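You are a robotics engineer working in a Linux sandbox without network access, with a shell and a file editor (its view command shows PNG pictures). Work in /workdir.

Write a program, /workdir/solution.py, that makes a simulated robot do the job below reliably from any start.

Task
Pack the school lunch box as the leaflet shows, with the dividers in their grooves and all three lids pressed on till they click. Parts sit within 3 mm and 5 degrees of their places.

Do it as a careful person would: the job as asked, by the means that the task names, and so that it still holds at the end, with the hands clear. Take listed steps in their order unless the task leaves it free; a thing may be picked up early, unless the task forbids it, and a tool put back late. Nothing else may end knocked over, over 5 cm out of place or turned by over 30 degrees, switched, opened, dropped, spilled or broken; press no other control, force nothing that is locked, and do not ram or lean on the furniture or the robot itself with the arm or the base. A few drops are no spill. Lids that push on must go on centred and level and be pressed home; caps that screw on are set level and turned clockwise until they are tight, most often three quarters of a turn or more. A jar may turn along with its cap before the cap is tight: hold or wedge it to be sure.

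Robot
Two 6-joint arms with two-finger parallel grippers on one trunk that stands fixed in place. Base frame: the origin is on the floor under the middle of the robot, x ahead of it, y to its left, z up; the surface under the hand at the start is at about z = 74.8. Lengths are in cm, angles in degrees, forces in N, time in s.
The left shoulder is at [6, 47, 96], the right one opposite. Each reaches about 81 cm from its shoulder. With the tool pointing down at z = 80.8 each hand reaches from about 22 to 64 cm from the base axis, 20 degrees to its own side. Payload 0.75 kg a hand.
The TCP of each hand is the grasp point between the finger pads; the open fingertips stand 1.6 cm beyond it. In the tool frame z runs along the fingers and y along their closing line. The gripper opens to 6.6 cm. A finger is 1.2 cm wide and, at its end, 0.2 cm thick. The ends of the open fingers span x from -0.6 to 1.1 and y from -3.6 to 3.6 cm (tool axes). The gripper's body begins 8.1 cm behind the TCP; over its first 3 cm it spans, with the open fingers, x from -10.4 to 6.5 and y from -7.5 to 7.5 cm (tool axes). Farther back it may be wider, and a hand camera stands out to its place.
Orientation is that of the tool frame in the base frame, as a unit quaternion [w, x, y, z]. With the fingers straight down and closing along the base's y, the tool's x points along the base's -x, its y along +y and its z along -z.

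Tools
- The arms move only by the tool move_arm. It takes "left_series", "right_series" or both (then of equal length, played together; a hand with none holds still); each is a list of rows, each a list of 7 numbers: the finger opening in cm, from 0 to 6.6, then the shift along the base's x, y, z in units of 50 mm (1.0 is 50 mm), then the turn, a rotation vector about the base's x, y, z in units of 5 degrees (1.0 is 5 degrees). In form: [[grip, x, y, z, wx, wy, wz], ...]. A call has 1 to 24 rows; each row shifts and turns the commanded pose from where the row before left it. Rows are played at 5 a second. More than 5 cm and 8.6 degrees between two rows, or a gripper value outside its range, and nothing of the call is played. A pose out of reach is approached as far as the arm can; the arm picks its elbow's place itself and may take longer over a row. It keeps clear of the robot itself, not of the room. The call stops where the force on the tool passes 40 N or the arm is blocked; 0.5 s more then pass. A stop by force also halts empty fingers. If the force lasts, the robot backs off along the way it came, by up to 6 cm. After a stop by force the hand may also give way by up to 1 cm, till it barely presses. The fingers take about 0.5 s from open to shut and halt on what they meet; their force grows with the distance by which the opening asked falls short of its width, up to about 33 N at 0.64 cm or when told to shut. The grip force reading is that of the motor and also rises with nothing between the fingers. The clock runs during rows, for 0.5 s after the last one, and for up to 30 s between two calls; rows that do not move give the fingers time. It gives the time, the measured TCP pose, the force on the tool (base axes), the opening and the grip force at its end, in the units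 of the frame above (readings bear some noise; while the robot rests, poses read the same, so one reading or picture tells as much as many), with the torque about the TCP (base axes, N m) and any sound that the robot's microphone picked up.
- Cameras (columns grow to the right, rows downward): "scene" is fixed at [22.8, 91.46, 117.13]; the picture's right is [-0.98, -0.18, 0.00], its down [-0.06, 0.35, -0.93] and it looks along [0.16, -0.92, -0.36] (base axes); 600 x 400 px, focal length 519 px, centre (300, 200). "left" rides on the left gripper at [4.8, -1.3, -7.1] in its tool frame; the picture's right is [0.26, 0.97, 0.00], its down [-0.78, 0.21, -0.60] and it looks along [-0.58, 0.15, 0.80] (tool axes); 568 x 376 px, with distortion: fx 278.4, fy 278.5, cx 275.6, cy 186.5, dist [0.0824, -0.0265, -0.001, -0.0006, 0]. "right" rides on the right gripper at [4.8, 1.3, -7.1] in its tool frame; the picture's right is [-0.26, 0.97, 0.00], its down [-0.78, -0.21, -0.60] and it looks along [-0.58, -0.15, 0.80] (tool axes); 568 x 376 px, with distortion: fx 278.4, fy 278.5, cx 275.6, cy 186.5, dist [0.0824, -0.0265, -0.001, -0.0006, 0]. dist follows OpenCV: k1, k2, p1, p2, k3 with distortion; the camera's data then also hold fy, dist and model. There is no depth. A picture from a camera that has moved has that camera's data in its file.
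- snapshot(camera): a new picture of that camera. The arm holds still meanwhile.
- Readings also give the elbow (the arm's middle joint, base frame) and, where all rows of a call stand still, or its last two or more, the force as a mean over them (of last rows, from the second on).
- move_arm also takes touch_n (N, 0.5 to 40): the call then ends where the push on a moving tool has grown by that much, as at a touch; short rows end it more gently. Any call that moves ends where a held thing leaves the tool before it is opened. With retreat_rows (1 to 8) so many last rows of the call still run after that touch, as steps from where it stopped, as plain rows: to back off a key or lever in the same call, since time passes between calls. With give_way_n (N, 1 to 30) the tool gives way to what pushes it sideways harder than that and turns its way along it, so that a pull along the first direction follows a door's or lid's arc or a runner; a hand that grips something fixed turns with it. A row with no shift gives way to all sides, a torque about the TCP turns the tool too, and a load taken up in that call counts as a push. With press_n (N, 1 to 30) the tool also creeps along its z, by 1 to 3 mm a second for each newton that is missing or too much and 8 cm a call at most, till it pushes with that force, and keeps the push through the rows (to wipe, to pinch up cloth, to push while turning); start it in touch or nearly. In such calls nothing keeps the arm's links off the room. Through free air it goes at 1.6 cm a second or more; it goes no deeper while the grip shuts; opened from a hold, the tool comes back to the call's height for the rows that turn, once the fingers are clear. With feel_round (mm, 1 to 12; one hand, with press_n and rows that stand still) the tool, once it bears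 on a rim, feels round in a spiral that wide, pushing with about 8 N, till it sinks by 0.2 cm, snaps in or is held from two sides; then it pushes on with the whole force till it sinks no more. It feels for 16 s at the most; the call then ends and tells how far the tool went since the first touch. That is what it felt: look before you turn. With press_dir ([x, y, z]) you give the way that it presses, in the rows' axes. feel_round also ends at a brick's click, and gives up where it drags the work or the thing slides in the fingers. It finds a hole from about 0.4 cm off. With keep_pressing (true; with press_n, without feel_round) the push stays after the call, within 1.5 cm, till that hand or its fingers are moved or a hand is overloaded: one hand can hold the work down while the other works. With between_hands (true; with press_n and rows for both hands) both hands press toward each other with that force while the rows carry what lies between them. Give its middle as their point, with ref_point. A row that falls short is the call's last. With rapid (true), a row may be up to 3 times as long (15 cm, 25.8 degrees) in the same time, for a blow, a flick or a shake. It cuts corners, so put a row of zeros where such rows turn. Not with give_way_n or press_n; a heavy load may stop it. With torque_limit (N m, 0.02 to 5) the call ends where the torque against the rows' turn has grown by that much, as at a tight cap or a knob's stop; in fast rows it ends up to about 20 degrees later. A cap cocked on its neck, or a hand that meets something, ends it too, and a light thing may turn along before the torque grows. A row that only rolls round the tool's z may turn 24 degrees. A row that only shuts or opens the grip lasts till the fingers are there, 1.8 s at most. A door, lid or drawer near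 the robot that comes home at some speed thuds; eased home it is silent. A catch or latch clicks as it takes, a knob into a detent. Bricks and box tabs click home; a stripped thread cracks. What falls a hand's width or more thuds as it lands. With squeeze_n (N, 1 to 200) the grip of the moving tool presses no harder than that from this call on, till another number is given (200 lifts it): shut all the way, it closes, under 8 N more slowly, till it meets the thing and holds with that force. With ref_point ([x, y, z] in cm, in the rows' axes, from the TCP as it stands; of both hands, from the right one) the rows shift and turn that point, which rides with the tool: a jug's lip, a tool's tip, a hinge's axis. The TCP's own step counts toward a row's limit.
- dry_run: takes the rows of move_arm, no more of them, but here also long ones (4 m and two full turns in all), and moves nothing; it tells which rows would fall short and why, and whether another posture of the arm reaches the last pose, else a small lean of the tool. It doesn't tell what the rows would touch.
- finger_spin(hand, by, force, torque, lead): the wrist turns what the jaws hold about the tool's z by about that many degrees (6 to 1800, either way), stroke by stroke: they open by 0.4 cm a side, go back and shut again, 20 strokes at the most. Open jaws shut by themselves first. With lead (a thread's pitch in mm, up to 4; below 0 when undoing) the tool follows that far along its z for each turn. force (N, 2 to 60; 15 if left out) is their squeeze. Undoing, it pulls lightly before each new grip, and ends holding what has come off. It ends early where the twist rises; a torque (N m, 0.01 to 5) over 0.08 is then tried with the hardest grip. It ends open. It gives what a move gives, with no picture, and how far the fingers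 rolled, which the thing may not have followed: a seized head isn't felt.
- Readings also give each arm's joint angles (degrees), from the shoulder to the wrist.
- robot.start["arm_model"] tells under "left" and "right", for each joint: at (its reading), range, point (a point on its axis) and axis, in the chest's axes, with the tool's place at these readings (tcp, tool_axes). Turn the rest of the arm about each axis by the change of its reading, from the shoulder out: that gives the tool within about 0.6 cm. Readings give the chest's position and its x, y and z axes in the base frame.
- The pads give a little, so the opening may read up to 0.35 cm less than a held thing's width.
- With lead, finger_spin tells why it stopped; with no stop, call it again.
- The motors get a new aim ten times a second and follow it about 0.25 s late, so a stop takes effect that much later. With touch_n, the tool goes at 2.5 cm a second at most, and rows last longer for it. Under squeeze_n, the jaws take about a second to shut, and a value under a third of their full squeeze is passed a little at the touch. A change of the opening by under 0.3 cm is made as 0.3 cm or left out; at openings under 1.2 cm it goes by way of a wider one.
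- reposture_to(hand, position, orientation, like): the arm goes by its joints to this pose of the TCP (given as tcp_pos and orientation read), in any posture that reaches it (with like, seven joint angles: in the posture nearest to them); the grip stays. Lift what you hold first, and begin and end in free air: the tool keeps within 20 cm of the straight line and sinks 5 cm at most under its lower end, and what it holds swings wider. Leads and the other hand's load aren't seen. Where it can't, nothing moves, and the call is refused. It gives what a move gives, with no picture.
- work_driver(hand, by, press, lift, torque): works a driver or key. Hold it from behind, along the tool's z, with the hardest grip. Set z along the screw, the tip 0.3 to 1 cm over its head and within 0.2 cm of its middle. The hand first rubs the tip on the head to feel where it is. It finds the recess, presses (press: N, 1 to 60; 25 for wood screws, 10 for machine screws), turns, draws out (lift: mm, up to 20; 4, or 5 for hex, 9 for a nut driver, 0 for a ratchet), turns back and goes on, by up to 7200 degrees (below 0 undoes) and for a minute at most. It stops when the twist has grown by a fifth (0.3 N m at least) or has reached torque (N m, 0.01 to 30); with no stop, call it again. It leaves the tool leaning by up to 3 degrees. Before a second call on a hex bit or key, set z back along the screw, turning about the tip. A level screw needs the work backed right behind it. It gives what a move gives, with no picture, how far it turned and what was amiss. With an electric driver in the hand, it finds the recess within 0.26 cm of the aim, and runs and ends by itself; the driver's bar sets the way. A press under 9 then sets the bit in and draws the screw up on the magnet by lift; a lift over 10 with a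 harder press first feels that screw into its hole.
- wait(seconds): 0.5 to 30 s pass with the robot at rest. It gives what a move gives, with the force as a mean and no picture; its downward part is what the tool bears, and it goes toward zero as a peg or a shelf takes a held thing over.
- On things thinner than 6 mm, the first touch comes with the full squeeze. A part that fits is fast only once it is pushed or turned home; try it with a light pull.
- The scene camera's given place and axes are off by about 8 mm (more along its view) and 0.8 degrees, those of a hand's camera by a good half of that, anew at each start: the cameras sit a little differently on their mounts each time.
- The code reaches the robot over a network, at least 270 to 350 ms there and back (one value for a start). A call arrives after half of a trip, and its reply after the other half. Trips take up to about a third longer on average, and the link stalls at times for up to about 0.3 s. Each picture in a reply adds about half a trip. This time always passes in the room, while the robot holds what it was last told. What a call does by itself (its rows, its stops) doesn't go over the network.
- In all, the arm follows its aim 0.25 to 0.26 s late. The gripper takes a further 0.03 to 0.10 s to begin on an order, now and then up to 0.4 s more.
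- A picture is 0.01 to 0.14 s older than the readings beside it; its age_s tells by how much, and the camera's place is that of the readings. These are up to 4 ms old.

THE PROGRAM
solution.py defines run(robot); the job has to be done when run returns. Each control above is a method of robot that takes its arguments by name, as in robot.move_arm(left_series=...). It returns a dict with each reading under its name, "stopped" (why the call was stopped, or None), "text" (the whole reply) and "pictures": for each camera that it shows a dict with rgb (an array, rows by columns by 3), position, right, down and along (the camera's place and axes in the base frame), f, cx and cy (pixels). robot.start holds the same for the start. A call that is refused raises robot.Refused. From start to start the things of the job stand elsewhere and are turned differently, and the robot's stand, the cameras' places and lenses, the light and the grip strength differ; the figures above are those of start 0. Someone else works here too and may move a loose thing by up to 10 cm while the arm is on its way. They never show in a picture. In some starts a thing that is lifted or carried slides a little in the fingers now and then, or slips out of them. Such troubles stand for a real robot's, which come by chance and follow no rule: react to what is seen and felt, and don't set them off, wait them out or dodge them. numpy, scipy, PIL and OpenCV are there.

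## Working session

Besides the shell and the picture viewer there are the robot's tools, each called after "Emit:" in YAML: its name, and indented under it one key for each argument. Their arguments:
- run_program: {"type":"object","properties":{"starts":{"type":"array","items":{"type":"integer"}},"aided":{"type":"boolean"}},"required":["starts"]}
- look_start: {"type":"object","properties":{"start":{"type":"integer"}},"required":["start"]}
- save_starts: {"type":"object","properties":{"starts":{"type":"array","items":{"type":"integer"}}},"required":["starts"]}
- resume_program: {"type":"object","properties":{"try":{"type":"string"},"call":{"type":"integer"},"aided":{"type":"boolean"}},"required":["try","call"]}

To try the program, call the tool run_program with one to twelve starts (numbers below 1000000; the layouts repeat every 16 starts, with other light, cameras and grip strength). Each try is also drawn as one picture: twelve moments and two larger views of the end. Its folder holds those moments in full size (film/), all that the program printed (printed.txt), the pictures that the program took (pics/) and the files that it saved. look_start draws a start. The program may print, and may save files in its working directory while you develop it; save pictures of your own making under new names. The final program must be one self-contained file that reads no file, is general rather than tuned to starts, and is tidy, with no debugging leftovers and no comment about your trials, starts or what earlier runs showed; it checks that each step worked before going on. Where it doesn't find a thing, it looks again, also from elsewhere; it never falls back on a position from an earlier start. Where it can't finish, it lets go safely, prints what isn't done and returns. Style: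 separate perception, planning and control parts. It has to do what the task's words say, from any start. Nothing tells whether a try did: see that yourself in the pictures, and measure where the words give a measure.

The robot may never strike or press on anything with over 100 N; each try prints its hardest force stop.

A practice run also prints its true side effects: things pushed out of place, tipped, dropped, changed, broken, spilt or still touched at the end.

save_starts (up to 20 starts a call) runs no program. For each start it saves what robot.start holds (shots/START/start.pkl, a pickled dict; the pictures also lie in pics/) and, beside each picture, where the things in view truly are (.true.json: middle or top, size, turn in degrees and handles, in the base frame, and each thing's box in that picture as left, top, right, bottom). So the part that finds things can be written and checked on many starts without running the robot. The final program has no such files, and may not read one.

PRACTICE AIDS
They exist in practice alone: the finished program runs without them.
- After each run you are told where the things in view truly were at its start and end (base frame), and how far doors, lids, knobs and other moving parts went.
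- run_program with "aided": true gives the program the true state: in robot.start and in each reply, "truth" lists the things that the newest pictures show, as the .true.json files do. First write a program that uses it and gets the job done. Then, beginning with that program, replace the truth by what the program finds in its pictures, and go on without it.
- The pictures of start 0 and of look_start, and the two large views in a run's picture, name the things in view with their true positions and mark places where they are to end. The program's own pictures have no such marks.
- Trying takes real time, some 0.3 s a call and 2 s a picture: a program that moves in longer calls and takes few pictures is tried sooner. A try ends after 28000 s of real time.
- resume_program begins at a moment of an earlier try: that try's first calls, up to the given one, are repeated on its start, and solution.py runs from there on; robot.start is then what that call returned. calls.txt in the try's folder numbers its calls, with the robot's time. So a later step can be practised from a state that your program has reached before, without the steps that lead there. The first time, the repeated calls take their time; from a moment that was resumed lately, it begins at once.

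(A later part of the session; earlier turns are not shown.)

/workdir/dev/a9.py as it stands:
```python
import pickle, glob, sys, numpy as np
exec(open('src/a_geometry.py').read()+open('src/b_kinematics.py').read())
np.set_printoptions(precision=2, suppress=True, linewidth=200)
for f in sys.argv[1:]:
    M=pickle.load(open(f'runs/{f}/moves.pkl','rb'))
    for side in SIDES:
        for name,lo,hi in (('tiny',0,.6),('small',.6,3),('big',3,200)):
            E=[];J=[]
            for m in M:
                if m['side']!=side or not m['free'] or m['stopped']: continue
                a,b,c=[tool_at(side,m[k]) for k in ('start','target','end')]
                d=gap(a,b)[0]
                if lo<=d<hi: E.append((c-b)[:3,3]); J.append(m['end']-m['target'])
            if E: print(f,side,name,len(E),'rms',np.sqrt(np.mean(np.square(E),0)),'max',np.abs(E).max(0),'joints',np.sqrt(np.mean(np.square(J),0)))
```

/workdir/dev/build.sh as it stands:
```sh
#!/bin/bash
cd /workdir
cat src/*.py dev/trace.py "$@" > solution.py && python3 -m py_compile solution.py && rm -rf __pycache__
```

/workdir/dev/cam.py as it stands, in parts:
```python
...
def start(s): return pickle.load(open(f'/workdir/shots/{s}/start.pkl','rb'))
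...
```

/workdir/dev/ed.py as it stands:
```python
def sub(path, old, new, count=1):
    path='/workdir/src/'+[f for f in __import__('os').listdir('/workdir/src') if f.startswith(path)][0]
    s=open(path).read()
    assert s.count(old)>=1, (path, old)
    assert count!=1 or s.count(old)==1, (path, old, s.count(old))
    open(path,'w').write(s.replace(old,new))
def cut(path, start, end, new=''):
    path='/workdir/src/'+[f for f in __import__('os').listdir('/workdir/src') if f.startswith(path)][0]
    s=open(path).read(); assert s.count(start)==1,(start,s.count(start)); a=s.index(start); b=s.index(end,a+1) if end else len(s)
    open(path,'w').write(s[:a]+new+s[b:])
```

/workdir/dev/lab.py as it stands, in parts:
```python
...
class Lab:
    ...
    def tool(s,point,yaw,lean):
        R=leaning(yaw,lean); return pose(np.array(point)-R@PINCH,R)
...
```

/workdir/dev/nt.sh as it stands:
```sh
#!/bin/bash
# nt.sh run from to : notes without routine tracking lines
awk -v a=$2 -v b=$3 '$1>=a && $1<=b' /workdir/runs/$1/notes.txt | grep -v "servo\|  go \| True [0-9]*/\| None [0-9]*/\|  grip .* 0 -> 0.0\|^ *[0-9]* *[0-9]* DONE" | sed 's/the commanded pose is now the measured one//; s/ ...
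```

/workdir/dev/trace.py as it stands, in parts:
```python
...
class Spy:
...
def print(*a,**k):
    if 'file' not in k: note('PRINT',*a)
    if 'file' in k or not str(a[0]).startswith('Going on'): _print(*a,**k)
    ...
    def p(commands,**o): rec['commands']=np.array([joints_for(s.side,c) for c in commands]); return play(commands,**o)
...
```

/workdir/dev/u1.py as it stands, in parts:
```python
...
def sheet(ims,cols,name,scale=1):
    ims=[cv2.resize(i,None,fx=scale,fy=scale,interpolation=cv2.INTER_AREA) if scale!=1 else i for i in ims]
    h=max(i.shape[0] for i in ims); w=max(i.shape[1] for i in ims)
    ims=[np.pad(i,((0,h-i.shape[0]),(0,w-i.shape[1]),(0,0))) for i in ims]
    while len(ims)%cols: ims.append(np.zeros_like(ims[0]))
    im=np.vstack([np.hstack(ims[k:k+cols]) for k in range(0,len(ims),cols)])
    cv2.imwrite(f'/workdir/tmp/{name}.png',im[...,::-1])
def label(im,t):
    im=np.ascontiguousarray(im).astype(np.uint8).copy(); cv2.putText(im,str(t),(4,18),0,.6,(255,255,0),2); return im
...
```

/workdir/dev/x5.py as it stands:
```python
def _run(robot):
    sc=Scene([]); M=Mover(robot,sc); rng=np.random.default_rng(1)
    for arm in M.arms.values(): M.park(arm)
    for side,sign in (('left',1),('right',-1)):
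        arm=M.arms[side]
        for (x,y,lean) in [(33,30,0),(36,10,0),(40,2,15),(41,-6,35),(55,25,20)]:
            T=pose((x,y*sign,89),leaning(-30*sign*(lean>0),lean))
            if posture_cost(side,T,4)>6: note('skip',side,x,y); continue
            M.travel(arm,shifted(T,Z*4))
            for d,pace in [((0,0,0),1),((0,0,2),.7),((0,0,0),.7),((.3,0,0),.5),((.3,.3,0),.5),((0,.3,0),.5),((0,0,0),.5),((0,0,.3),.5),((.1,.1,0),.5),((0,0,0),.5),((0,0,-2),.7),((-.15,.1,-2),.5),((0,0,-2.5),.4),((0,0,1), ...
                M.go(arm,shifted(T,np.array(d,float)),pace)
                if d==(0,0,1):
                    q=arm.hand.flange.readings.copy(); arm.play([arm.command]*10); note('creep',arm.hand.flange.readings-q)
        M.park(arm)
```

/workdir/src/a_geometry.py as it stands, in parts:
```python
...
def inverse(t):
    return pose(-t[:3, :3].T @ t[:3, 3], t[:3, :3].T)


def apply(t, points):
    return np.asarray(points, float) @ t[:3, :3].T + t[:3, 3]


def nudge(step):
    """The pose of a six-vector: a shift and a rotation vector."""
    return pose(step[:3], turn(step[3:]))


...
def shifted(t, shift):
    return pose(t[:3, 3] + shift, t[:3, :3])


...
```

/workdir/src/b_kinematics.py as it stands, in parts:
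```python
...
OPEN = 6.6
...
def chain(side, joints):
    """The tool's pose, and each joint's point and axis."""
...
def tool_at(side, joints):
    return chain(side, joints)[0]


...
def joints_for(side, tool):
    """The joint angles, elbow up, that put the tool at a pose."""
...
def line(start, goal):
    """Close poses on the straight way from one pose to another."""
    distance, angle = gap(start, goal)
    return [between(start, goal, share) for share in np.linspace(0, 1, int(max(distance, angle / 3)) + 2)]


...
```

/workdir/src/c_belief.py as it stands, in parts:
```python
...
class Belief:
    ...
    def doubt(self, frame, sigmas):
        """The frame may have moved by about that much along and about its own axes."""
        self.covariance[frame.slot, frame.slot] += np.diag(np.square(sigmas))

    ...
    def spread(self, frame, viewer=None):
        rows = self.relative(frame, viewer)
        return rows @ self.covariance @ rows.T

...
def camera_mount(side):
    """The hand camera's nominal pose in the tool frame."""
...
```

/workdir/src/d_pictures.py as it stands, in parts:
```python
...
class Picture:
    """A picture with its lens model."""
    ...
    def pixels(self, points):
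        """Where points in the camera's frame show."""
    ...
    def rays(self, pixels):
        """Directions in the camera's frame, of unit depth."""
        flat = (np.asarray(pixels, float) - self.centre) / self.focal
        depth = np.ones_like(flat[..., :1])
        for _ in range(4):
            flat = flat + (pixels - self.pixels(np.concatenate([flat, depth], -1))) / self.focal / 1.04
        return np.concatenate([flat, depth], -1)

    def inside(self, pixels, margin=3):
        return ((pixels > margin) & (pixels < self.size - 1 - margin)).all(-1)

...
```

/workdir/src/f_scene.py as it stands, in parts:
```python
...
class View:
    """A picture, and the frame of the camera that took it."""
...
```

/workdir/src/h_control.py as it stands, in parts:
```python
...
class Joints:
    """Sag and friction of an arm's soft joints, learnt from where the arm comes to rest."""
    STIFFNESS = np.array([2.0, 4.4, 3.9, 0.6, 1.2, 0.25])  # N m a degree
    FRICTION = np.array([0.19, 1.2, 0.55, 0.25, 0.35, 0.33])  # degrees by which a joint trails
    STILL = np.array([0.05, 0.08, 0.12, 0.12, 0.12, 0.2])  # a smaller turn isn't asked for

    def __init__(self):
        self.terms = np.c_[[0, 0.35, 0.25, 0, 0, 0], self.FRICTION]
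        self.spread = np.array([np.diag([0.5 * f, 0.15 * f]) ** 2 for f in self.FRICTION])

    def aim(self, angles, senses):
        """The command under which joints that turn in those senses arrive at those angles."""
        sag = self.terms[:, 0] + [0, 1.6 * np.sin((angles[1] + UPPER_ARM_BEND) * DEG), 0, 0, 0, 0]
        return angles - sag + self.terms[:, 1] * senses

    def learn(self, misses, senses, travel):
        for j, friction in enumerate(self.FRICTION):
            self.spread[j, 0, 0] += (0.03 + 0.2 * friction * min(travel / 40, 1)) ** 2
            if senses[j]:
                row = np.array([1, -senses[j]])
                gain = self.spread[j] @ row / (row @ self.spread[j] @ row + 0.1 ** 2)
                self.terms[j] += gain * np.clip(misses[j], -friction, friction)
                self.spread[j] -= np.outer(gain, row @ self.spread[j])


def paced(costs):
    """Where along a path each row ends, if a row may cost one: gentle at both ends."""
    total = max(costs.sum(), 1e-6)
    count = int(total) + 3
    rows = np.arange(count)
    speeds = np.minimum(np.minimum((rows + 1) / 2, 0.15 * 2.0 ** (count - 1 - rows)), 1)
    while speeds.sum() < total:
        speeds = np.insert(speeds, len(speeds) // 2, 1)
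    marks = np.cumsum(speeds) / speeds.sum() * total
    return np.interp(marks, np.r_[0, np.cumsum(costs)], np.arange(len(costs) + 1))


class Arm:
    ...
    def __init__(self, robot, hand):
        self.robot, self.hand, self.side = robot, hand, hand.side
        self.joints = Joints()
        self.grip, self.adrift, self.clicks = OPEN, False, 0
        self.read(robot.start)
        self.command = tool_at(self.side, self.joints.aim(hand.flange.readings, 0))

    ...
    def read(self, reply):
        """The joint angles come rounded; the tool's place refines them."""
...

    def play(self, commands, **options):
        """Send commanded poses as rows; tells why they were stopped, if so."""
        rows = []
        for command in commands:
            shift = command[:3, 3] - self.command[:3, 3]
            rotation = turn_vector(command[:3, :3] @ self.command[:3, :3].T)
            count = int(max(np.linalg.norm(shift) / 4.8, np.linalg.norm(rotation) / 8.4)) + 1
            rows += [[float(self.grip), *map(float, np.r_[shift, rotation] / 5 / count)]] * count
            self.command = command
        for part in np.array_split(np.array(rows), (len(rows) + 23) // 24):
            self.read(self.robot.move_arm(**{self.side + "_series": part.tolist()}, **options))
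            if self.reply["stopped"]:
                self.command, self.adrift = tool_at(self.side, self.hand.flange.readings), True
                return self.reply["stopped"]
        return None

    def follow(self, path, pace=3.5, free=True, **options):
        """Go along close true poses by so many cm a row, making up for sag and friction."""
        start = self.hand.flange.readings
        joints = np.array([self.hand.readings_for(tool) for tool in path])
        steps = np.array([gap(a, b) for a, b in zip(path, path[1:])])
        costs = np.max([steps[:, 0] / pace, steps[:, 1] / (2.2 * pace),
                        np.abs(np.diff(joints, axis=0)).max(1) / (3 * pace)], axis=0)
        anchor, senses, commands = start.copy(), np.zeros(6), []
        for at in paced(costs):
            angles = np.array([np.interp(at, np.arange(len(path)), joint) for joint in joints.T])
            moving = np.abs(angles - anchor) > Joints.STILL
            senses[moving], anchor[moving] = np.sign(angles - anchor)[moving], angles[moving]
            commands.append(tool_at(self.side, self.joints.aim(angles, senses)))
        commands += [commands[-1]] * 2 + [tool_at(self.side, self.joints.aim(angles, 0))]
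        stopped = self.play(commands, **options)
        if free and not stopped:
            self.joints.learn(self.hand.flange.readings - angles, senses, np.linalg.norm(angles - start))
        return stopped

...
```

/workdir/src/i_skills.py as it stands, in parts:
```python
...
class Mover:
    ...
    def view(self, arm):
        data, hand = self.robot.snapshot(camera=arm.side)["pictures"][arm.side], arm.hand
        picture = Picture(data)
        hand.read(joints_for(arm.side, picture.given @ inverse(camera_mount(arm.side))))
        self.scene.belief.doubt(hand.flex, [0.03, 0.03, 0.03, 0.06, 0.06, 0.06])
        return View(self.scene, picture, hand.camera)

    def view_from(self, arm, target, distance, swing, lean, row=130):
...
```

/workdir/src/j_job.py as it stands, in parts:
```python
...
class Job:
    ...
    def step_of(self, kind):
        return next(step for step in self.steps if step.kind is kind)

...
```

```bash
cd /workdir && python3 - <<'EOF'
import sys; sys.path.insert(0,'dev')
from ed import *
cut('h_','    FRICTION = np.array','def paced(costs)','''    FRICTION = np.array([0.19, 1.0, 0.38, 0.25, 0.35, 0.33])  # degrees by which a joint trails
    STILL = np.array([0.05, 0.08, 0.12, 0.12, 0.12, 0.2])  # a smaller turn isn't asked for

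    def __init__(self):
        self.terms = np.c_[[0, -0.1, 0.25, 0, 0, 0], self.FRICTION]
        self.spread = np.array([np.diag([0.5 * f, 0.15 * f]) ** 2 for f in self.FRICTION])

    @staticmethod
    def loading(angles):
        """How the arm's weight adds to each joint's sag, and by what factor it changes its friction."""
        _, points, axes = chain("left", angles)
        load = np.linalg.norm((points[3] + 8 * axes[5] - points[0])[:2]) / 50
        return np.array([0, 1.7 * load, 0, 0, 0, 0]), np.array([1, 0.28 + 0.9 * load, 1, 1, 1, 1])

    def aim(self, angles, senses):
        """The command under which joints that turn in those senses arrive at those angles."""
        sag, factors = self.loading(angles)
        return angles - sag - self.terms[:, 0] + self.terms[:, 1] * factors * senses

    def learn(self, angles, misses, senses, travel):
        factors = self.loading(angles)[1]
        for j, friction in enumerate(self.FRICTION):
            self.spread[j] += np.diag([0.03 + 0.15 * friction * min(travel / 40, 1), 0.01 * friction]) ** 2
            if senses[j]:
                row = np.array([1, -senses[j] * factors[j]])
                gain = self.spread[j] @ row / (row @ self.spread[j] @ row + 0.13 ** 2)
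                self.terms[j] += gain * np.clip(misses[j], -0.5, 0.5)
                self.spread[j] -= np.outer(gain, row @ self.spread[j])


''')
sub('h_','self.joints.learn(self.hand.flange.readings - angles, senses,','self.joints.learn(angles, self.hand.flange.readings - angles, senses,')
sub('h_','''        self.grip, self.adrift, self.clicks = OPEN, False, 0
''','''        self.grip, self.adrift, self.clicks, self.mounts = OPEN, False, 0, []
''')
sub('h_','''    def play(self, commands''','''    def read_camera(self, picture):
        """A picture's place tells the joint angles finely, once the first few have shown how it rides on the tool."""
        nominal = camera_mount(self.side)
        if len(self.mounts) < 10:
            self.mounts.append(step_of(inverse(tool_at(self.side, self.hand.flange.readings) @ nominal) @ picture.given))
        self.hand.read(joints_for(self.side, picture.given @ inverse(nominal @ nudge(np.mean(self.mounts, 0)))))

    def play(self, commands''')
sub('i_','''        data, hand = self.robot.snapshot(camera=arm.side)["pictures"][arm.side], arm.hand
        picture = Picture(data)
        hand.read(joints_for(arm.side, picture.given @ inverse(camera_mount(arm.side))))
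        self.scene.belief.doubt(hand.flex, [0.03, 0.03, 0.03, 0.06, 0.06, 0.06])
        return View(self.scene, picture, hand.camera)
''','''        picture = Picture(self.robot.snapshot(camera=arm.side)["pictures"][arm.side])
        arm.read_camera(picture)
        self.scene.belief.doubt(arm.hand.flex, [0.03, 0.03, 0.03, 0.06, 0.06, 0.06])
        return View(self.scene, picture, arm.hand.camera)
''')
EOF
bash dev/build.sh dev/x5.py; grep -n "leant" runs/011_start1/notes.txt | cut -c1-400; cat dev/u1.py dev/v1.py dev/an.py
```

```text
389: 486  1718  REPLY the right forearm leant on something, up to 17 N
391: 487  1722  REPLY the right forearm leant on something, up to 22 N
393: 488  1724  REPLY the right forearm leant on something, up to 15 N
395: 489  1726  REPLY the right forearm leant on something, up to 14 N
399: 490  1729  REPLY the right forearm leant on something, up to 13 N
exec(open('/workdir/dev/an.py').read())
def load(run):
    L=pickle.load(open(f'/workdir/runs/{run}/log.pkl','rb'))
    for s in L: s['c']['rgb']=cv2.imdecode(s['c']['rgb'],1)
    return L
def sheet(ims,cols,name,scale=1):
    ims=[cv2.resize(i,None,fx=scale,fy=scale,interpolation=cv2.INTER_AREA) if scale!=1 else i for i in ims]
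    h=max(i.shape[0] for i in ims); w=max(i.shape[1] for i in ims)
    ims=[np.pad(i,((0,h-i.shape[0]),(0,w-i.shape[1]),(0,0))) for i in ims]
    while len(ims)%cols: ims.append(np.zeros_like(ims[0]))
    im=np.vstack([np.hstack(ims[k:k+cols]) for k in range(0,len(ims),cols)])
    cv2.imwrite(f'/workdir/tmp/{name}.png',im[...,::-1])
def label(im,t):
    im=np.ascontiguousarray(im).astype(np.uint8).copy(); cv2.putText(im,str(t),(4,18),0,.6,(255,255,0),2); return im
def wires(s,im=None,kinds=None):
    p=Picture(s['c']); im=(s['c']['rgb'] if im is None else im).copy()
    K={k.name:k for k in globals().values() if isinstance(k,Kind)}
    for n,P,k in s['things']:
        if k and (kinds is None or n in kinds):
            a=apply(inverse(s['cam'])@P,K[n].wire); a=a[a[:,2]>1]
            for x in p.pixels(a[::3]):
                if abs(x).max()<2000: cv2.circle(im,tuple(np.round(x).astype(int).tolist()),0,(255,0,0),-1)
    return im
KINDS={k.name:k for k in list(globals().values()) if isinstance(k,Kind)}
NAMES={'lunch box':'teal lunch box','sandwich':'sandwich quarter','purple pot':'purple snack pot','yellow pot':'yellow snack pot','muffin':'chocolate muffin','box lid':'lunch box lid'}
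class FakeHand: pass
def parts_of(s,idx,P=None):
    n,Q,_=s['things'][idx]; P=Q if P is None else P; p=Picture(s['c'])
    bodies=[(t,fingers(o)+(PALM if k!=s['side'] else [])) for k,(t,o) in s['tools'].items()]
    bodies+=[(q,KINDS[m].body) for j,(m,q,k) in enumerate(s['things']) if k and j!=idx and m!='mat']
    screens=[(inverse(a)@s['cam'],b) for a,b in bodies]
    return p,View(None,p,None).outlines(KINDS[n],screens)(inverse(s['cam'])@P)
exec(open('/workdir/dev/u1.py').read())
run=sys.argv[1]; L=load(run); ims=[]
for spec in sys.argv[2:]:
    i,idx=map(int,spec.split(':')); s=L[i]; nxt=L[min(i+1,len(L)-1)]
    p,parts=parts_of(s,idx)
    ims.append(label(overlay(p,parts),spec))
sheet(ims,4,'a')
import sys,os,pickle; sys.path.insert(0,'/workdir/dev')
for f in sorted(os.listdir('/workdir/src')):
    if f.endswith('.py'): exec(compile(open(f'/workdir/src/{f}').read(),f,'exec'))
from mont import mont, snaps
np.set_printoptions(precision=2,suppress=True,linewidth=180)
def rect(s,o,u,v,w,h,res=40,frame=np.eye(4)):
    p=Picture(s['c']); U,V=np.meshgrid((np.arange(w*res)+.5)/res-w/2,(np.arange(h*res)+.5)/res-h/2)
    P=np.asarray(o)+U[...,None]*np.asarray(u)+V[...,None]*np.asarray(v)
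    m=p.pixels(apply(inverse(s['cam'])@frame,P)).astype(np.float32)
    return cv2.remap(s['c']['rgb'],m[...,0],m[...,1],cv2.INTER_CUBIC)
def gam(im,g=.55): return (255*(im/255.)**g).astype(np.uint8)
def overlay(p,parts,size=380,reach=3):
    px=np.vstack([q[2] for q in parts]) if parts else np.array([[100,100],[400,300.]])
    lo,hi=px.min(0)-10,px.max(0)+10; k=size/(hi-lo).max(); M=np.array([[k,0,-k*lo[0]],[0,k,-k*lo[1]]])
    im=cv2.warpAffine(gam(p.rgb,.75),M,(size,size),flags=cv2.INTER_CUBIC)
    for c,P,x,n in parts:
        e=find_edges(p,c,x,n,reach)
        for a,b in zip(x,e):
            cv2.circle(im,tuple(np.round((a-lo)*k*8).astype(int).tolist()),10,(0,255,0) if abs(b)<1.5 else (255,0,0),-1,cv2.LINE_AA,3)
    return im
```

Emit:
run_program:
  starts: [13,1,10]
  aided: true

```text
start 13: the program ran to its end; ended at 403 s after 164 calls; force stops 0; side effects: none; picture: runs/014_start13/film.png
truly, at the start (base frame, cm): teal lunch box middle [46.2, 8.8, 77.1], turned -90.0 degrees; long divider middle [34.7, 43.8, 78.0], turned 0.0 degrees; short divider middle [34.4, 29.6, 78.0], turned 0.0 degrees; long divider middle [39.0, 43.8, 78.0], turned 0.0 degrees; short divider middle [38.7, 29.6, 78.0], turned 0.0 degrees; freezer block middle [57.5, -15.4, 76.8], turned 0.0 degrees; sandwich quarter middle [33.7, -22.5, 77.4], turned -139.0 degrees; sandwich quarter middle [35.2, -31.7, 77.4], turned -90.0 degrees; purple snack pot middle [29.4, -13.7, 77.8], turned -14.0 degrees; yellow snack pot middle [49.0, -21.2, 78.5], turned -90.0 degrees; satsuma middle [32.2, -0.3, 76.8], turned 165.0 degrees; chocolate muffin middle [41.6, -25.5, 78.3], turned -90.0 degrees; purple pot lid middle [57.5, -31.0, 76.6], turned -90.0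 degrees; yellow pot lid middle [49.0, -31.0, 76.6], turned -90.0 degrees; lunch box lid middle [51.4, 38.8, 78.5], turned -90.0 degrees; grey snack board middle [46.2, -21.2, 75.4], turned -90.0 degrees
truly, at the end (base frame, cm): teal lunch box middle [46.2, 8.8, 77.1], turned -90.0 degrees; long divider middle [34.7, 43.8, 78.0], turned 0.0 degrees; short divider middle [34.4, 29.6, 78.0], turned 0.0 degrees; long divider middle [39.0, 43.8, 78.0], turned 0.0 degrees; short divider middle [38.7, 29.6, 78.0], turned 0.0 degrees; freezer block middle [57.5, -15.4, 76.8], turned 0.0 degrees; sandwich quarter middle [33.7, -22.5, 77.4], turned -139.0 degrees; sandwich quarter middle [35.2, -31.7, 77.4], turned -90.0 degrees; purple snack pot middle [29.4, -13.7, 77.8], turned -14.0 degrees; yellow snack pot middle [49.0, -21.2, 78.5], turned -90.0 degrees; satsuma middle [32.2, -0.3, 76.8], turned 165.0 degrees; chocolate muffin middle [41.6, -25.5, 78.3], turned -90.0 degrees; purple pot lid middle [57.5, -31.0, 76.6], turned -90.0 degrees; yellow pot lid middle [49.0, -31.0, 76.6], turned -90.0 degrees; lunch box lid middle [51.4, 38.8, 78.5], turned -90.0 degrees; white draining board middle [46.2, 38.8, 76.0], turned -90.0 degrees

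start 1: the program ran to its end; ended at 409 s after 164 calls; force stops 0; side effects: none; picture: runs/014_start1/film.png
truly, at the start (base frame, cm): teal lunch box middle [46.2, 13.8, 77.1], turned -90.0 degrees; long divider middle [34.7, 48.8, 78.0], turned 0.0 degrees; short divider middle [34.4, 34.6, 78.0], turned 0.0 degrees; long divider middle [39.0, 48.8, 78.0], turned 0.0 degrees; short divider middle [38.7, 34.6, 78.0], turned 0.0 degrees; freezer block middle [56.5, -10.6, 76.8], turned 0.0 degrees; sandwich quarter middle [31.6, -3.4, 77.4], turned -43.0 degrees; sandwich quarter middle [30.5, -31.3, 77.1], turned 174.0 degrees; purple snack pot middle [48.0, -6.6, 78.5], turned -90.0 degrees; yellow snack pot middle [48.0, -16.4, 78.5], turned -90.0 degrees; satsuma middle [40.6, -12.1, 78.0], turned -90.0 degrees; chocolate muffin middle [32.3, -16.7, 78.3], turned -159.0 degrees; purple pot lid middle [56.6, -26.2, 76.6], turned -90.0 degrees; yellow pot lid middle [48.1, -26.2, 76.6], turned -90.0 degrees; lunch box lid middle [51.4, 43.8, 78.5], turned -90.0 degrees; grey snack board middle [45.2, -16.4, 75.4], turned -90.0 degrees
truly, at the end (base frame, cm): teal lunch box middle [46.2, 13.8, 77.1], turned -90.0 degrees; long divider middle [34.7, 48.8, 78.0], turned 0.0 degrees; short divider middle [34.4, 34.6, 78.0], turned 0.0 degrees; long divider middle [39.0, 48.8, 78.0], turned 0.0 degrees; short divider middle [38.7, 34.6, 78.0], turned 0.0 degrees; freezer block middle [56.5, -10.6, 76.8], turned 0.0 degrees; sandwich quarter middle [31.6, -3.4, 77.4], turned -43.0 degrees; sandwich quarter middle [30.5, -31.3, 77.1], turned 174.0 degrees; purple snack pot middle [48.0, -6.6, 78.5], turned -90.0 degrees; yellow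 snack pot middle [48.0, -16.4, 78.5], turned -90.0 degrees; satsuma middle [40.6, -12.1, 78.0], turned -90.0 degrees; chocolate muffin middle [32.3, -16.7, 78.3], turned -159.0 degrees; purple pot lid middle [56.6, -26.2, 76.6], turned -90.0 degrees; yellow pot lid middle [48.1, -26.2, 76.6], turned -90.0 degrees; lunch box lid middle [51.4, 43.8, 78.5], turned -90.0 degrees; white draining board middle [46.2, 43.8, 76.0], turned -90.0 degrees

start 10: the program ran to its end; ended at 395 s after 164 calls; force stops 0; side effects: none; picture: runs/014_start10/film.png
truly, at the start (base frame, cm): teal lunch box middle [51.2, -6.2, 77.1], turned -90.0 degrees; long divider middle [39.7, 28.8, 78.0], turned 0.0 degrees; short divider middle [39.4, 14.6, 78.0], turned 0.0 degrees; long divider middle [44.0, 28.8, 78.0], turned 0.0 degrees; short divider middle [43.7, 14.6, 78.0], turned 0.0 degrees; freezer block middle [62.5, -30.4, 76.8], turned 0.0 degrees; sandwich quarter middle [37.8, -17.0, 76.2], turned -172.0 degrees; sandwich quarter middle [37.4, -51.1, 77.0], turned 90.0 degrees; purple snack pot middle [38.0, -25.0, 78.5], turned 78.0 degrees; yellow snack pot middle [54.0, -36.2, 78.5], turned -90.0 degrees; satsuma middle [46.6, -31.9, 78.0], turned -90.0 degrees; chocolate muffin middle [46.6, -40.5, 78.3], turned -90.0 degrees; purple pot lid middle [38.2, -35.6, 76.6], turned 169.0 degrees; yellow pot lid middle [54.0, -46.0, 76.6], turned -90.0 degrees; lunch box lid middle [56.4, 23.8, 78.5], turned -90.0 degrees; grey snack board middle [51.2, -36.2, 75.4], turned -90.0 degrees
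truly, at the end (base frame, cm): teal lunch box middle [51.2, -6.2, 77.1], turned -90.0 degrees; long divider middle [39.7, 28.8, 78.0], turned 0.0 degrees; short divider middle [39.4, 14.6, 78.0], turned 0.0 degrees; long divider middle [44.0, 28.8, 78.0], turned 0.0 degrees; short divider middle [43.7, 14.6, 78.0], turned 0.0 degrees; freezer block middle [62.5, -30.4, 76.8], turned 0.0 degrees; sandwich quarter middle [37.8, -17.0, 76.2], turned -172.0 degrees; sandwich quarter middle [37.4, -51.1, 77.0], turned 90.0 degrees; purple snack pot middle [38.0, -25.0, 78.5], turned 78.0 degrees; yellow snack pot middle [54.0, -36.2, 78.5], turned -90.0 degrees; satsuma middle [46.6, -31.9, 78.0], turned -90.0 degrees; chocolate muffin middle [46.6, -40.5, 78.3], turned -90.0 degrees; purple pot lid middle [38.2, -35.6, 76.6], turned 169.0 degrees; yellow pot lid middle [54.0, -46.0, 76.6], turned -90.0 degrees; lunch box lid middle [56.4, 23.8, 78.5], turned -90.0 degrees; grey snack board middle [51.2, -36.2, 75.4], turned -90.0 degrees
```

```bash
cd /workdir && python3 dev/a9.py 014_start1 014_start10 014_start13; bash dev/nt.sh 011_start1 483 492; python3 - <<'EOF'
exec(open('/workdir/dev/u1.py').read())
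L=load('011_start1')
ims=[]
for i,s in enumerate(L):
    if 484<=s['call']<=490:
        T=s['tools']['right'][0]; q=joints_for('right',T); _,p,_=chain('right',q)
        print(i,s['side'],s['call'],T[:3,3],q,'elbow',p[2],'wrist',p[3]); ims.append(label(s['c']['rgb'],i))
print([(n,P[:3,3]) for n,P,k in s['things']])
sheet(ims[:4],2,'a')
EOF
ls runs/011_start1/film
```

```text
014_start1 left tiny 45 rms [0.07 0.08 0.1 ] max [0.2  0.19 0.27] joints [0.06 0.14 0.19 0.16 0.2  0.21]
014_start1 left small 15 rms [0.07 0.07 0.08] max [0.16 0.16 0.23] joints [0.07 0.08 0.17 0.22 0.22 0.21]
014_start1 left big 17 rms [0.08 0.07 0.1 ] max [0.21 0.11 0.2 ] joints [0.05 0.15 0.23 0.14 0.2  0.15]
014_start1 right tiny 44 rms [0.06 0.06 0.09] max [0.14 0.18 0.22] joints [0.08 0.13 0.15 0.18 0.19 0.18]
014_start1 right small 16 rms [0.06 0.07 0.07] max [0.16 0.16 0.16] joints [0.05 0.13 0.16 0.16 0.25 0.2 ]
014_start1 right big 17 rms [0.08 0.06 0.12] max [0.17 0.16 0.33] joints [0.16 0.17 0.24 0.24 0.24 0.15]
014_start10 left tiny 45 rms [0.07 0.06 0.09] max [0.22 0.14 0.24] joints [0.06 0.14 0.17 0.13 0.21 0.16]
014_start10 left small 15 rms [0.07 0.06 0.13] max [0.1  0.11 0.28] joints [0.05 0.19 0.18 0.16 0.18 0.16]
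014_start10 left big 17 rms [0.1  0.06 0.17] max [0.2  0.16 0.41] joints [0.08 0.19 0.36 0.18 0.36 0.16]
014_start10 right tiny 44 rms [0.05 0.07 0.08] max [0.18 0.17 0.16] joints [0.09 0.13 0.18 0.2  0.17 0.22]
014_start10 right small 16 rms [0.06 0.09 0.12] max [0.14 0.18 0.26] joints [0.05 0.14 0.2  0.28 0.14 0.29]
014_start10 right big 17 rms [0.08 0.08 0.14] max [0.16 0.17 0.4 ] joints [0.14 0.18 0.33 0.29 0.33 0.26]
014_start13 left tiny 43 rms [0.08 0.07 0.1 ] max [0.28 0.19 0.28] joints [0.09 0.17 0.21 0.14 0.22 0.19]
014_start13 left small 17 rms [0.08 0.07 0.17] max [0.28 0.21 0.54] joints [0.04 0.17 0.34 0.18 0.3  0.12]
014_start13 left big 17 rms [0.12 0.12 0.24] max [0.25 0.23 0.52] joints [0.19 0.24 0.56 0.27 0.51 0.2 ]
014_start13 right tiny 44 rms [0.07 0.08 0.1 ] max [0.21 0.22 0.23] joints [0.11 0.14 0.19 0.15 0.22 0.18]
014_start13 right small 16 rms [0.06 0.06 0.11] max [0.14 0.11 0.26] joints [0.07 0.14 0.15 0.17 0.14 0.25]
014_start13 right big 17 rms [0.11 0.09 0.14] max [0.24 0.18 0.29] joints [0.12 0.22 0.37 0.22 0.29 0.21]
 483 1707 INSPECT purple pot lid true [3.9 7.3 5.4] foot 4.8 y-29 t0 est [3.88 7.21 5.55] y-44.9 t0.4
 483 1707 take yellow pot lid <right c6.7 at[-0.49 0. ] y0 l45 t90,0>
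 486 1718 REPLY the right forearm leant on something, up to 17 N
 487 1722 REPLY the right forearm leant on something, up to 22 N
 488 1724 REPLY the right forearm leant on something, up to 15 N
 489 1726 REPLY the right forearm leant on something, up to 14 N
 489 1726 !! take Trouble("the yellow pot lid isn't where it should be")
 489 1726 PRINT Going on after a mishap: the yellow pot lid isn't where it should be.
 489 1726 look_around [yellow pot lid] [ 48.92 -25.98 76.01]
 490 1729 REPLY the right forearm leant on something, up to 13 N
 491 1734 #264 adopt yellow pot lid m1.05 [ 48.48 -31.54 75.51] y-0 t13 [47.6, -31.9, 76.1]
 492 1738 found True []
 492 1738 take yellow pot lid <right c6.2 at[-0.49 0. ] y0 l45 t-75,0>
262 right 485 [ 48.89 -26.53  84.95] [   8.53   30.84   99.71   55.81   57.05 -116.52] elbow [ 26.3  -43.95 118.68] wrist [ 48.85 -40.57  99.18]
263 right 486 [ 48.84 -25.61  80.49] [   9.66   36.8    99.73   60.08   53.32 -123.95] elbow [ 28.45 -43.18 116.43] wrist [ 48.8  -39.72  94.65]
[('lunch box', array([37.94, 10.38, 74.74])), ('long divider', array([38.07,  6.85, 75.23])), ('long divider', array([38.  , 14.  , 75.24])), ('short divider', array([37.97, 17.36, 75.21])), ('short divider', array([38.09,  3.53, 75.19])), ('freezer block', array([38.28, 10.31, 74.9 ])), ('sandwich', array([41.56, 11.09, 76.91])), ('sandwich', array([34.08, 10.78, 76.86])), ('closed purple pot', array([41.77, 17.67, 75.16])), ('closed yellow pot', array([34.06, 17.44, 75.29])), ('purple pot lid', array([41.79, 17.63, 79.68])), ('yellow pot lid', array([34.03, 17.47, 79.7 ])), ('muffin', array([42.04,  3.4 , 75.24])), ('satsuma', array([34.66,  3.26, 75.5 ])), ('box lid', array([51.91, 44.32, 75.99]))]
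00_0s.png
01_60s.png
02_117s.png
03_192s.png
04_314s.png
05_483s.png
06_801s.png
07_993s.png
08_1227s.png
09_1514s.png
10_1869s.png
11_2214s.png
```

View /workdir/tmp/a.png

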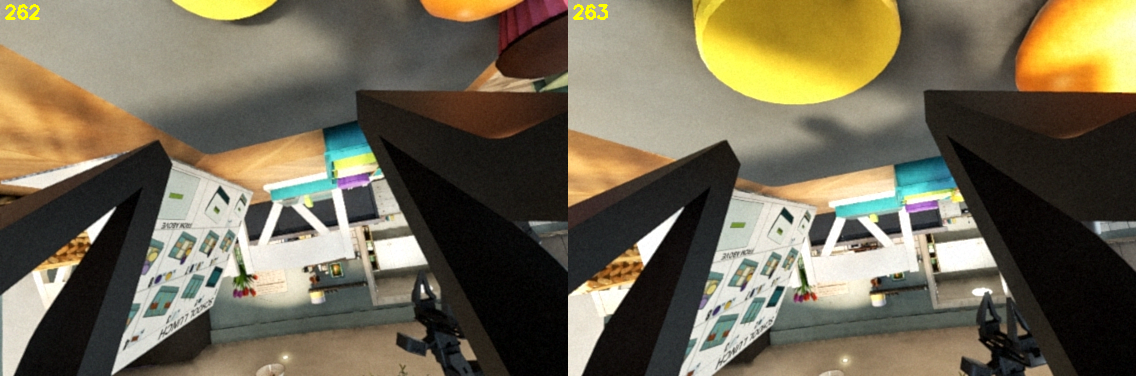

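View /workdir/runs/011_start1/film.png

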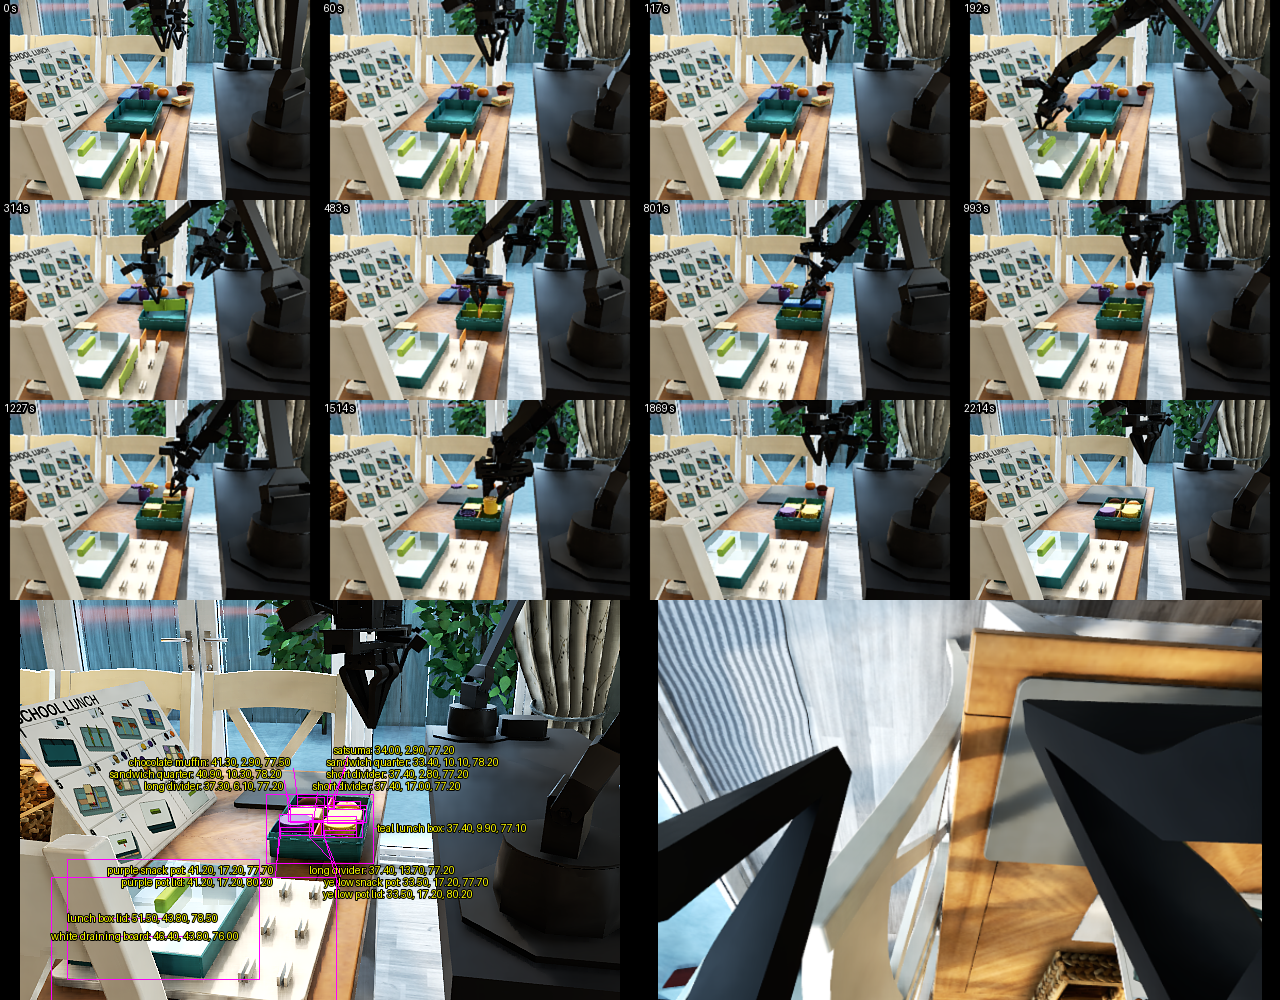

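```bash
cd /workdir && python3 - <<'EOF'
exec(open('/workdir/dev/u1.py').read())
ims=[]
for run in ('011_start1','011_start10'):
    L=load(run)
    # choose pictures that look at the chair region
    y0={'011_start1':13.8,'011_start10':-6.2}[run]; x0={'011_start1':46.2,'011_start10':51.2}[run]
    for sign in (-1,1):
        c=[]
        for i,s in enumerate(L[:60]):
            p=Picture(s['c']); a=apply(inverse(s['cam']),np.array([[x0-10,y0+sign*52,92],[x0+20,y0+sign*52,92]])); px=p.pixels(a)
            ok=(p.inside(px)&(a[:,2]>3)).sum()
            if ok: c.append((ok,i))
        print(run,sign,c[:12])
        for ok,i in sorted(c,reverse=True)[:2]:
            ims.append(label(L[i]['c']['rgb'],f'{run} {i}'))
sheet(ims,3,'a',.8)
EOF
```

```text
011_start1 -1 [(np.int64(2), 0), (np.int64(1), 5), (np.int64(1), 12), (np.int64(1), 16), (np.int64(1), 22), (np.int64(1), 28), (np.int64(1), 35)]
011_start1 1 [(np.int64(1), 6), (np.int64(2), 7), (np.int64(2), 8), (np.int64(1), 9), (np.int64(2), 10), (np.int64(2), 11), (np.int64(2), 15), (np.int64(1), 19), (np.int64(1), 21), (np.int64(1), 27), (np.int64(1), 46), (np.int64(1), 48)]
011_start10 -1 [(np.int64(1), 0), (np.int64(1), 1), (np.int64(1), 2), (np.int64(2), 3), (np.int64(1), 4), (np.int64(1), 5), (np.int64(1), 10), (np.int64(1), 12), (np.int64(1), 16), (np.int64(1), 22), (np.int64(1), 28), (np.int64(1), 31)]
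011_start10 1 [(np.int64(1), 6), (np.int64(1), 9), (np.int64(1), 11), (np.int64(1), 15), (np.int64(1), 19), (np.int64(1), 21), (np.int64(1), 27), (np.int64(1), 29), (np.int64(1), 32), (np.int64(1), 33), (np.int64(2), 47), (np.int64(2), 49)]
```

View /workdir/tmp/a.png

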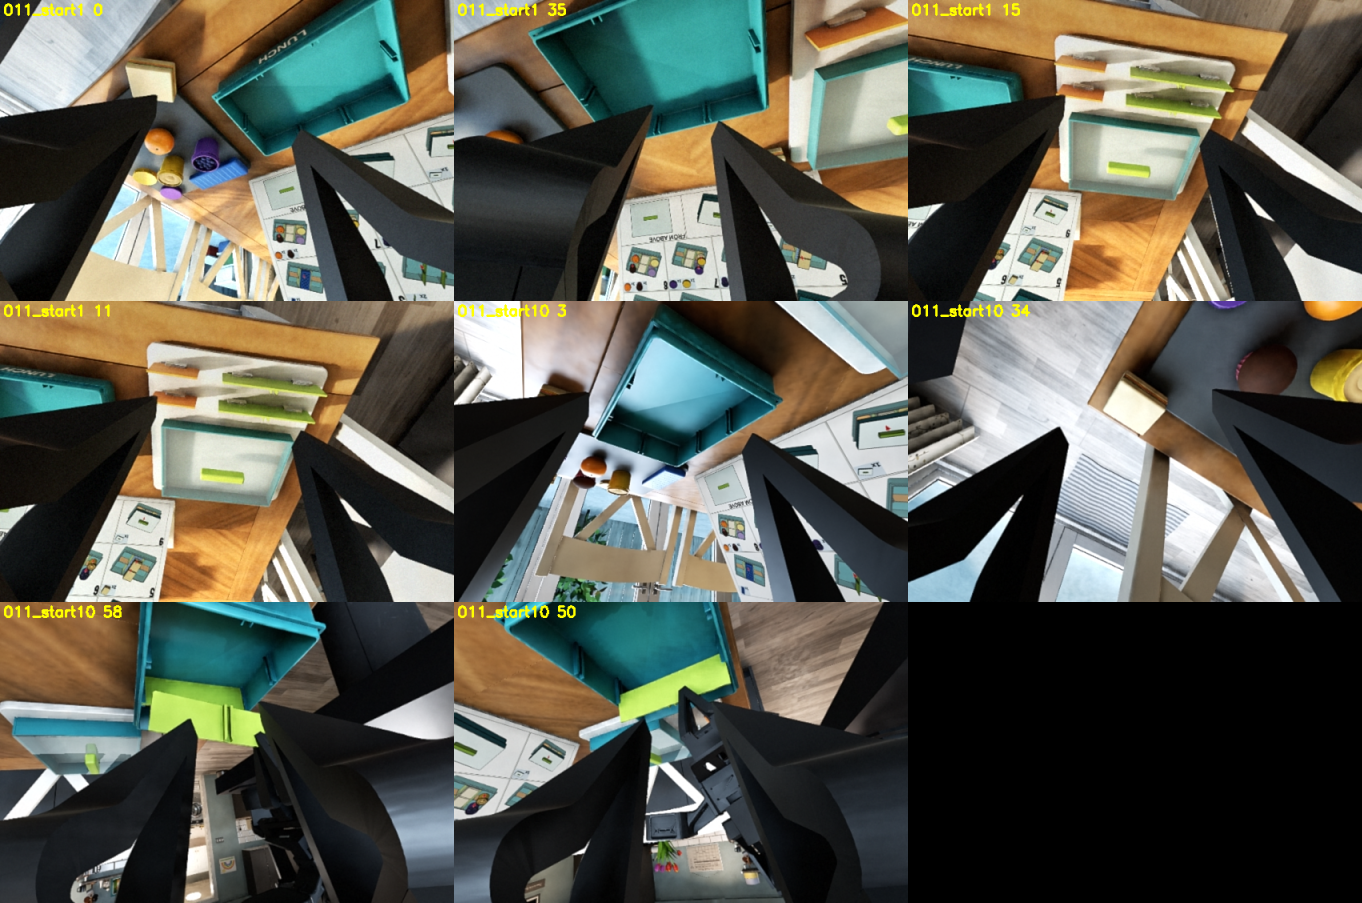

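```bash
cd /workdir && python3 - <<'EOF'
exec(open('/workdir/dev/u1.py').read())
def grid(im,k=1.25):
    im=cv2.resize(np.ascontiguousarray(im),None,fx=k,fy=k,interpolation=cv2.INTER_CUBIC)
    for x in range(0,600,50): cv2.putText(im,str(x),(int(x*k),10),0,.35,(255,0,0),1); cv2.line(im,(int(x*k),0),(int(x*k),2000),(255,0,0),1)
    for y in range(0,400,50): cv2.putText(im,str(y),(0,int(y*k)),0,.35,(255,0,0),1); cv2.line(im,(0,int(y*k)),(2000,int(y*k)),(255,0,0),1)
    return im
ims=[]
s=pickle.load(open('shots/1/start.pkl','rb')); ims.append(grid(s['pictures']['scene']['rgb']))
L=load('011_start10'); ims+= [grid(L[3]['c']['rgb']),grid(L[47]['c']['rgb']),grid(L[50]['c']['rgb'])]
sheet(ims,2,'a')
EOF
```

```text
(no output)
```

View /workdir/tmp/a.png

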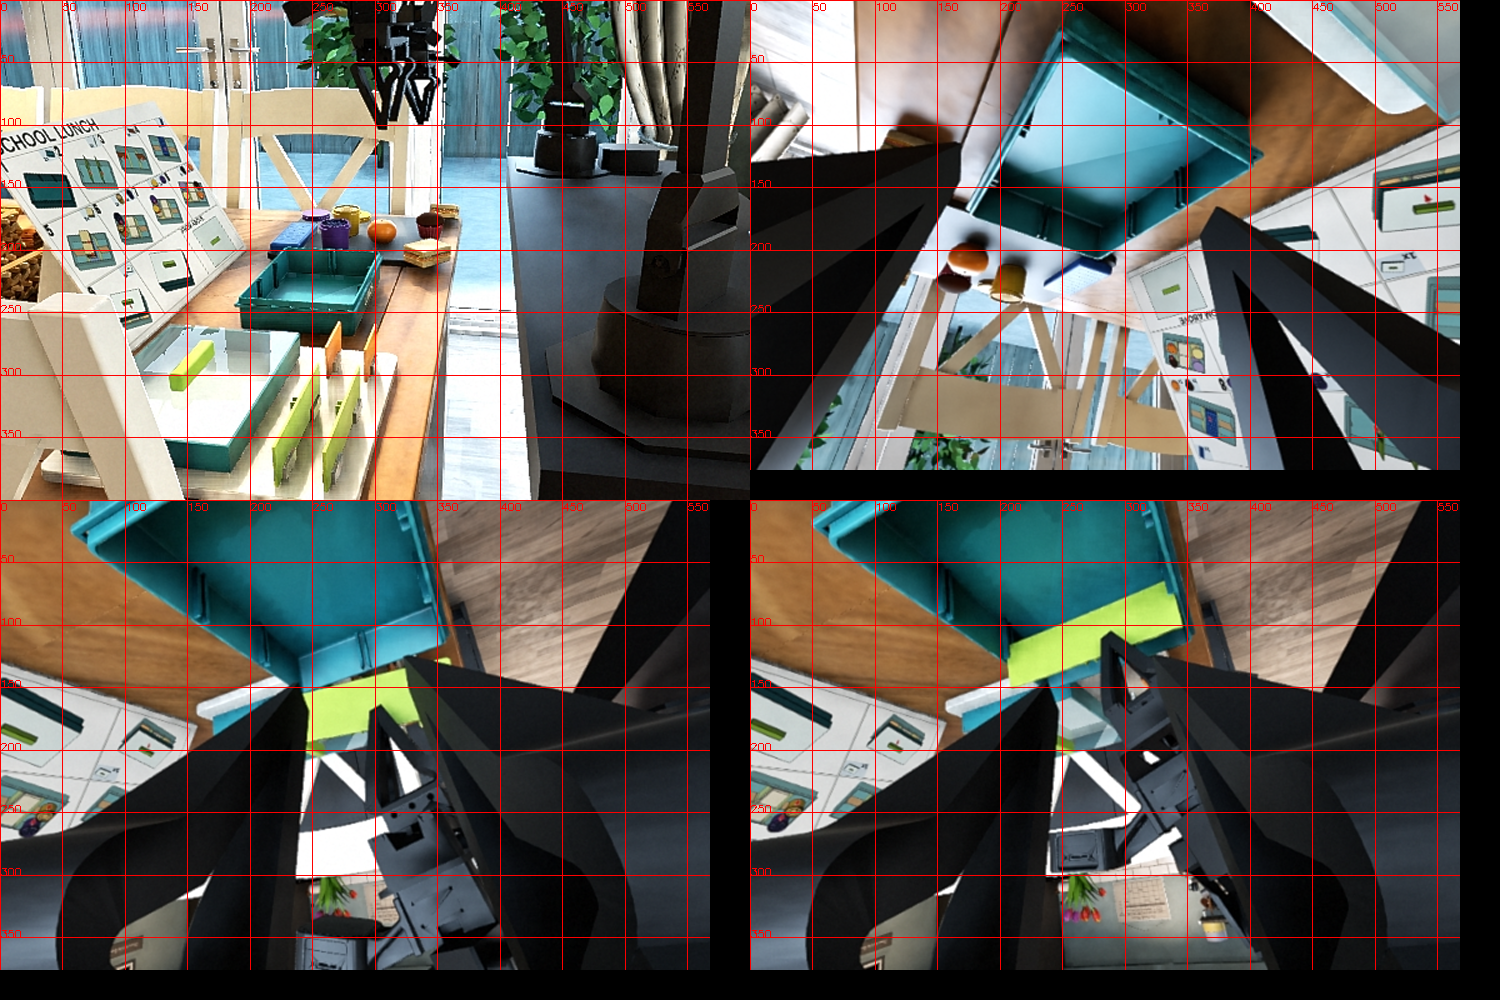

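```bash
cd /workdir && python3 - <<'EOF'
exec(open('/workdir/dev/u1.py').read())
s=pickle.load(open('shots/1/start.pkl','rb')); P1=Picture(s['pictures']['scene']); C1=shifted(P1.given,-np.array([46.2,13.8,0]))
L=load('011_start10'); P2=Picture(L[3]['c']); C2=shifted(L[3]['cam'],-np.array([51.2,-6.2,0]))
def ray(P,C,px): d=C[:3,:3]@P.rays(np.array(px,float)); return C[:3,3],d/np.linalg.norm(d)
def tri(*rs):
    A=sum(np.eye(3)-np.outer(d,d) for o,d in rs); b=sum((np.eye(3)-np.outer(d,d))@o for o,d in rs); x=np.linalg.solve(A,b); return x,[np.linalg.norm(np.cross(x-o,d)) for o,d in rs]
print('near top',tri(ray(P1,C1,(318,70)),ray(P2,C2,(110,343))))
print('far top',tri(ray(P1,C1,(167,70)),ray(P2,C2,(267,358))))
print('near low',tri(ray(P1,C1,(318,165)),ray(P2,C2,(155,232))))
o,d=ray(P1,C1,(60,245))
for z in (95,97,99,101): print('left post top if z',z,o+d*(z-o[2])/d[2])
o,d=ray(P1,C1,(250,168)); print('table end',o+d*(74.8-o[2])/d[2])
# leaflet corners
for px in [(122,82),(195,203),(140,250)]:
    o,d=ray(P1,C1,px); print(px,o,d,o+d*(74.8-o[2])/d[2])
print(tri(ray(P1,C1,(195,203)),ray(P2,C2,(303,222))))
EOF
head -3 truths.txt | cut -c1-600; python3 - <<'EOF'
import pickle
for k in range(16):
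    s=pickle.load(open(f'/workdir/shots/{k}/start.pkl','rb')); print(k,s['pictures']['scene']['position'],end='; ')
EOF
```

```text
near top (array([ -2.56, -62.51, 100.72]), [np.float64(1.3219794357348849), np.float64(1.321979435734871)])
far top (array([ 49.89, -78.99, 100.42]), [np.float64(1.4207828426096334), np.float64(1.420782842609618)])
near low (array([ -4.95, -39.  ,  79.65]), [np.float64(0.5100749169660184), np.float64(0.5100749169660058)])
left post top if z 95 [ 3.99 49.78 95.  ]
left post top if z 97 [ 0.86 53.97 97.  ]
left post top if z 99 [-2.26 58.17 99.  ]
left post top if z 101 [ -5.39  62.36 101.  ]
table end [ 16.3  -52.61  74.8 ]
(122, 82) [-23.97  87.27 112.88] [ 0.48 -0.87 -0.09] [ 173.66 -272.28   74.8 ]
(195, 203) [-23.97  87.27 112.88] [ 0.36 -0.88 -0.31] [ 20.14 -20.12  74.8 ]
(140, 250) [-23.97  87.27 112.88] [ 0.44 -0.81 -0.38] [20.08  6.87 74.8 ]
(array([ 20.9 , -21.86,  74.29]), [np.float64(0.11497379443092906), np.float64(0.11497379443091196)])
== start 0 [32.07, 15.08, 106.51] [38.95, -15.09, 96.67] [ 22.8   91.46 117.13] [ 0.1646 -0.9184 -0.3599] [0.01, -0.01, 96.01]
    chocolate muffin   [41.6, -30.5, 78.3] [5.4, 5.4, 4.7] -90.0 0 {}
    freezer block      [57.5, -20.4, 76.8] [5.4, 13.6, 1.6] 0.0 0 {}
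0 [ 22.8   91.46 117.13]; 1 [ 22.23 101.07 112.88]; 2 [  6.29  89.43 121.1 ]; 3 [  3.93 -84.28 110.49]; 4 [ 17.76  95.96 114.15]; 5 [ 16.17  94.71 111.67]; 6 [ 20.4   91.14 124.06]; 7 [ 10.67  93.12 110.97]; 8 [  6.48  86.12 118.02]; 9 [  6.87 -92.24 125.66]; 10 [ 17.98 -92.58 122.24]; 11 [ 28.6   84.3  122.67]; 12 [-13.99 113.54 133.32]; 13 [ 10.76 -82.32 107.94]; 14 [ 14.17 106.03 108.34]; 15 [ 10.98 -91.13 128.88]; 
```

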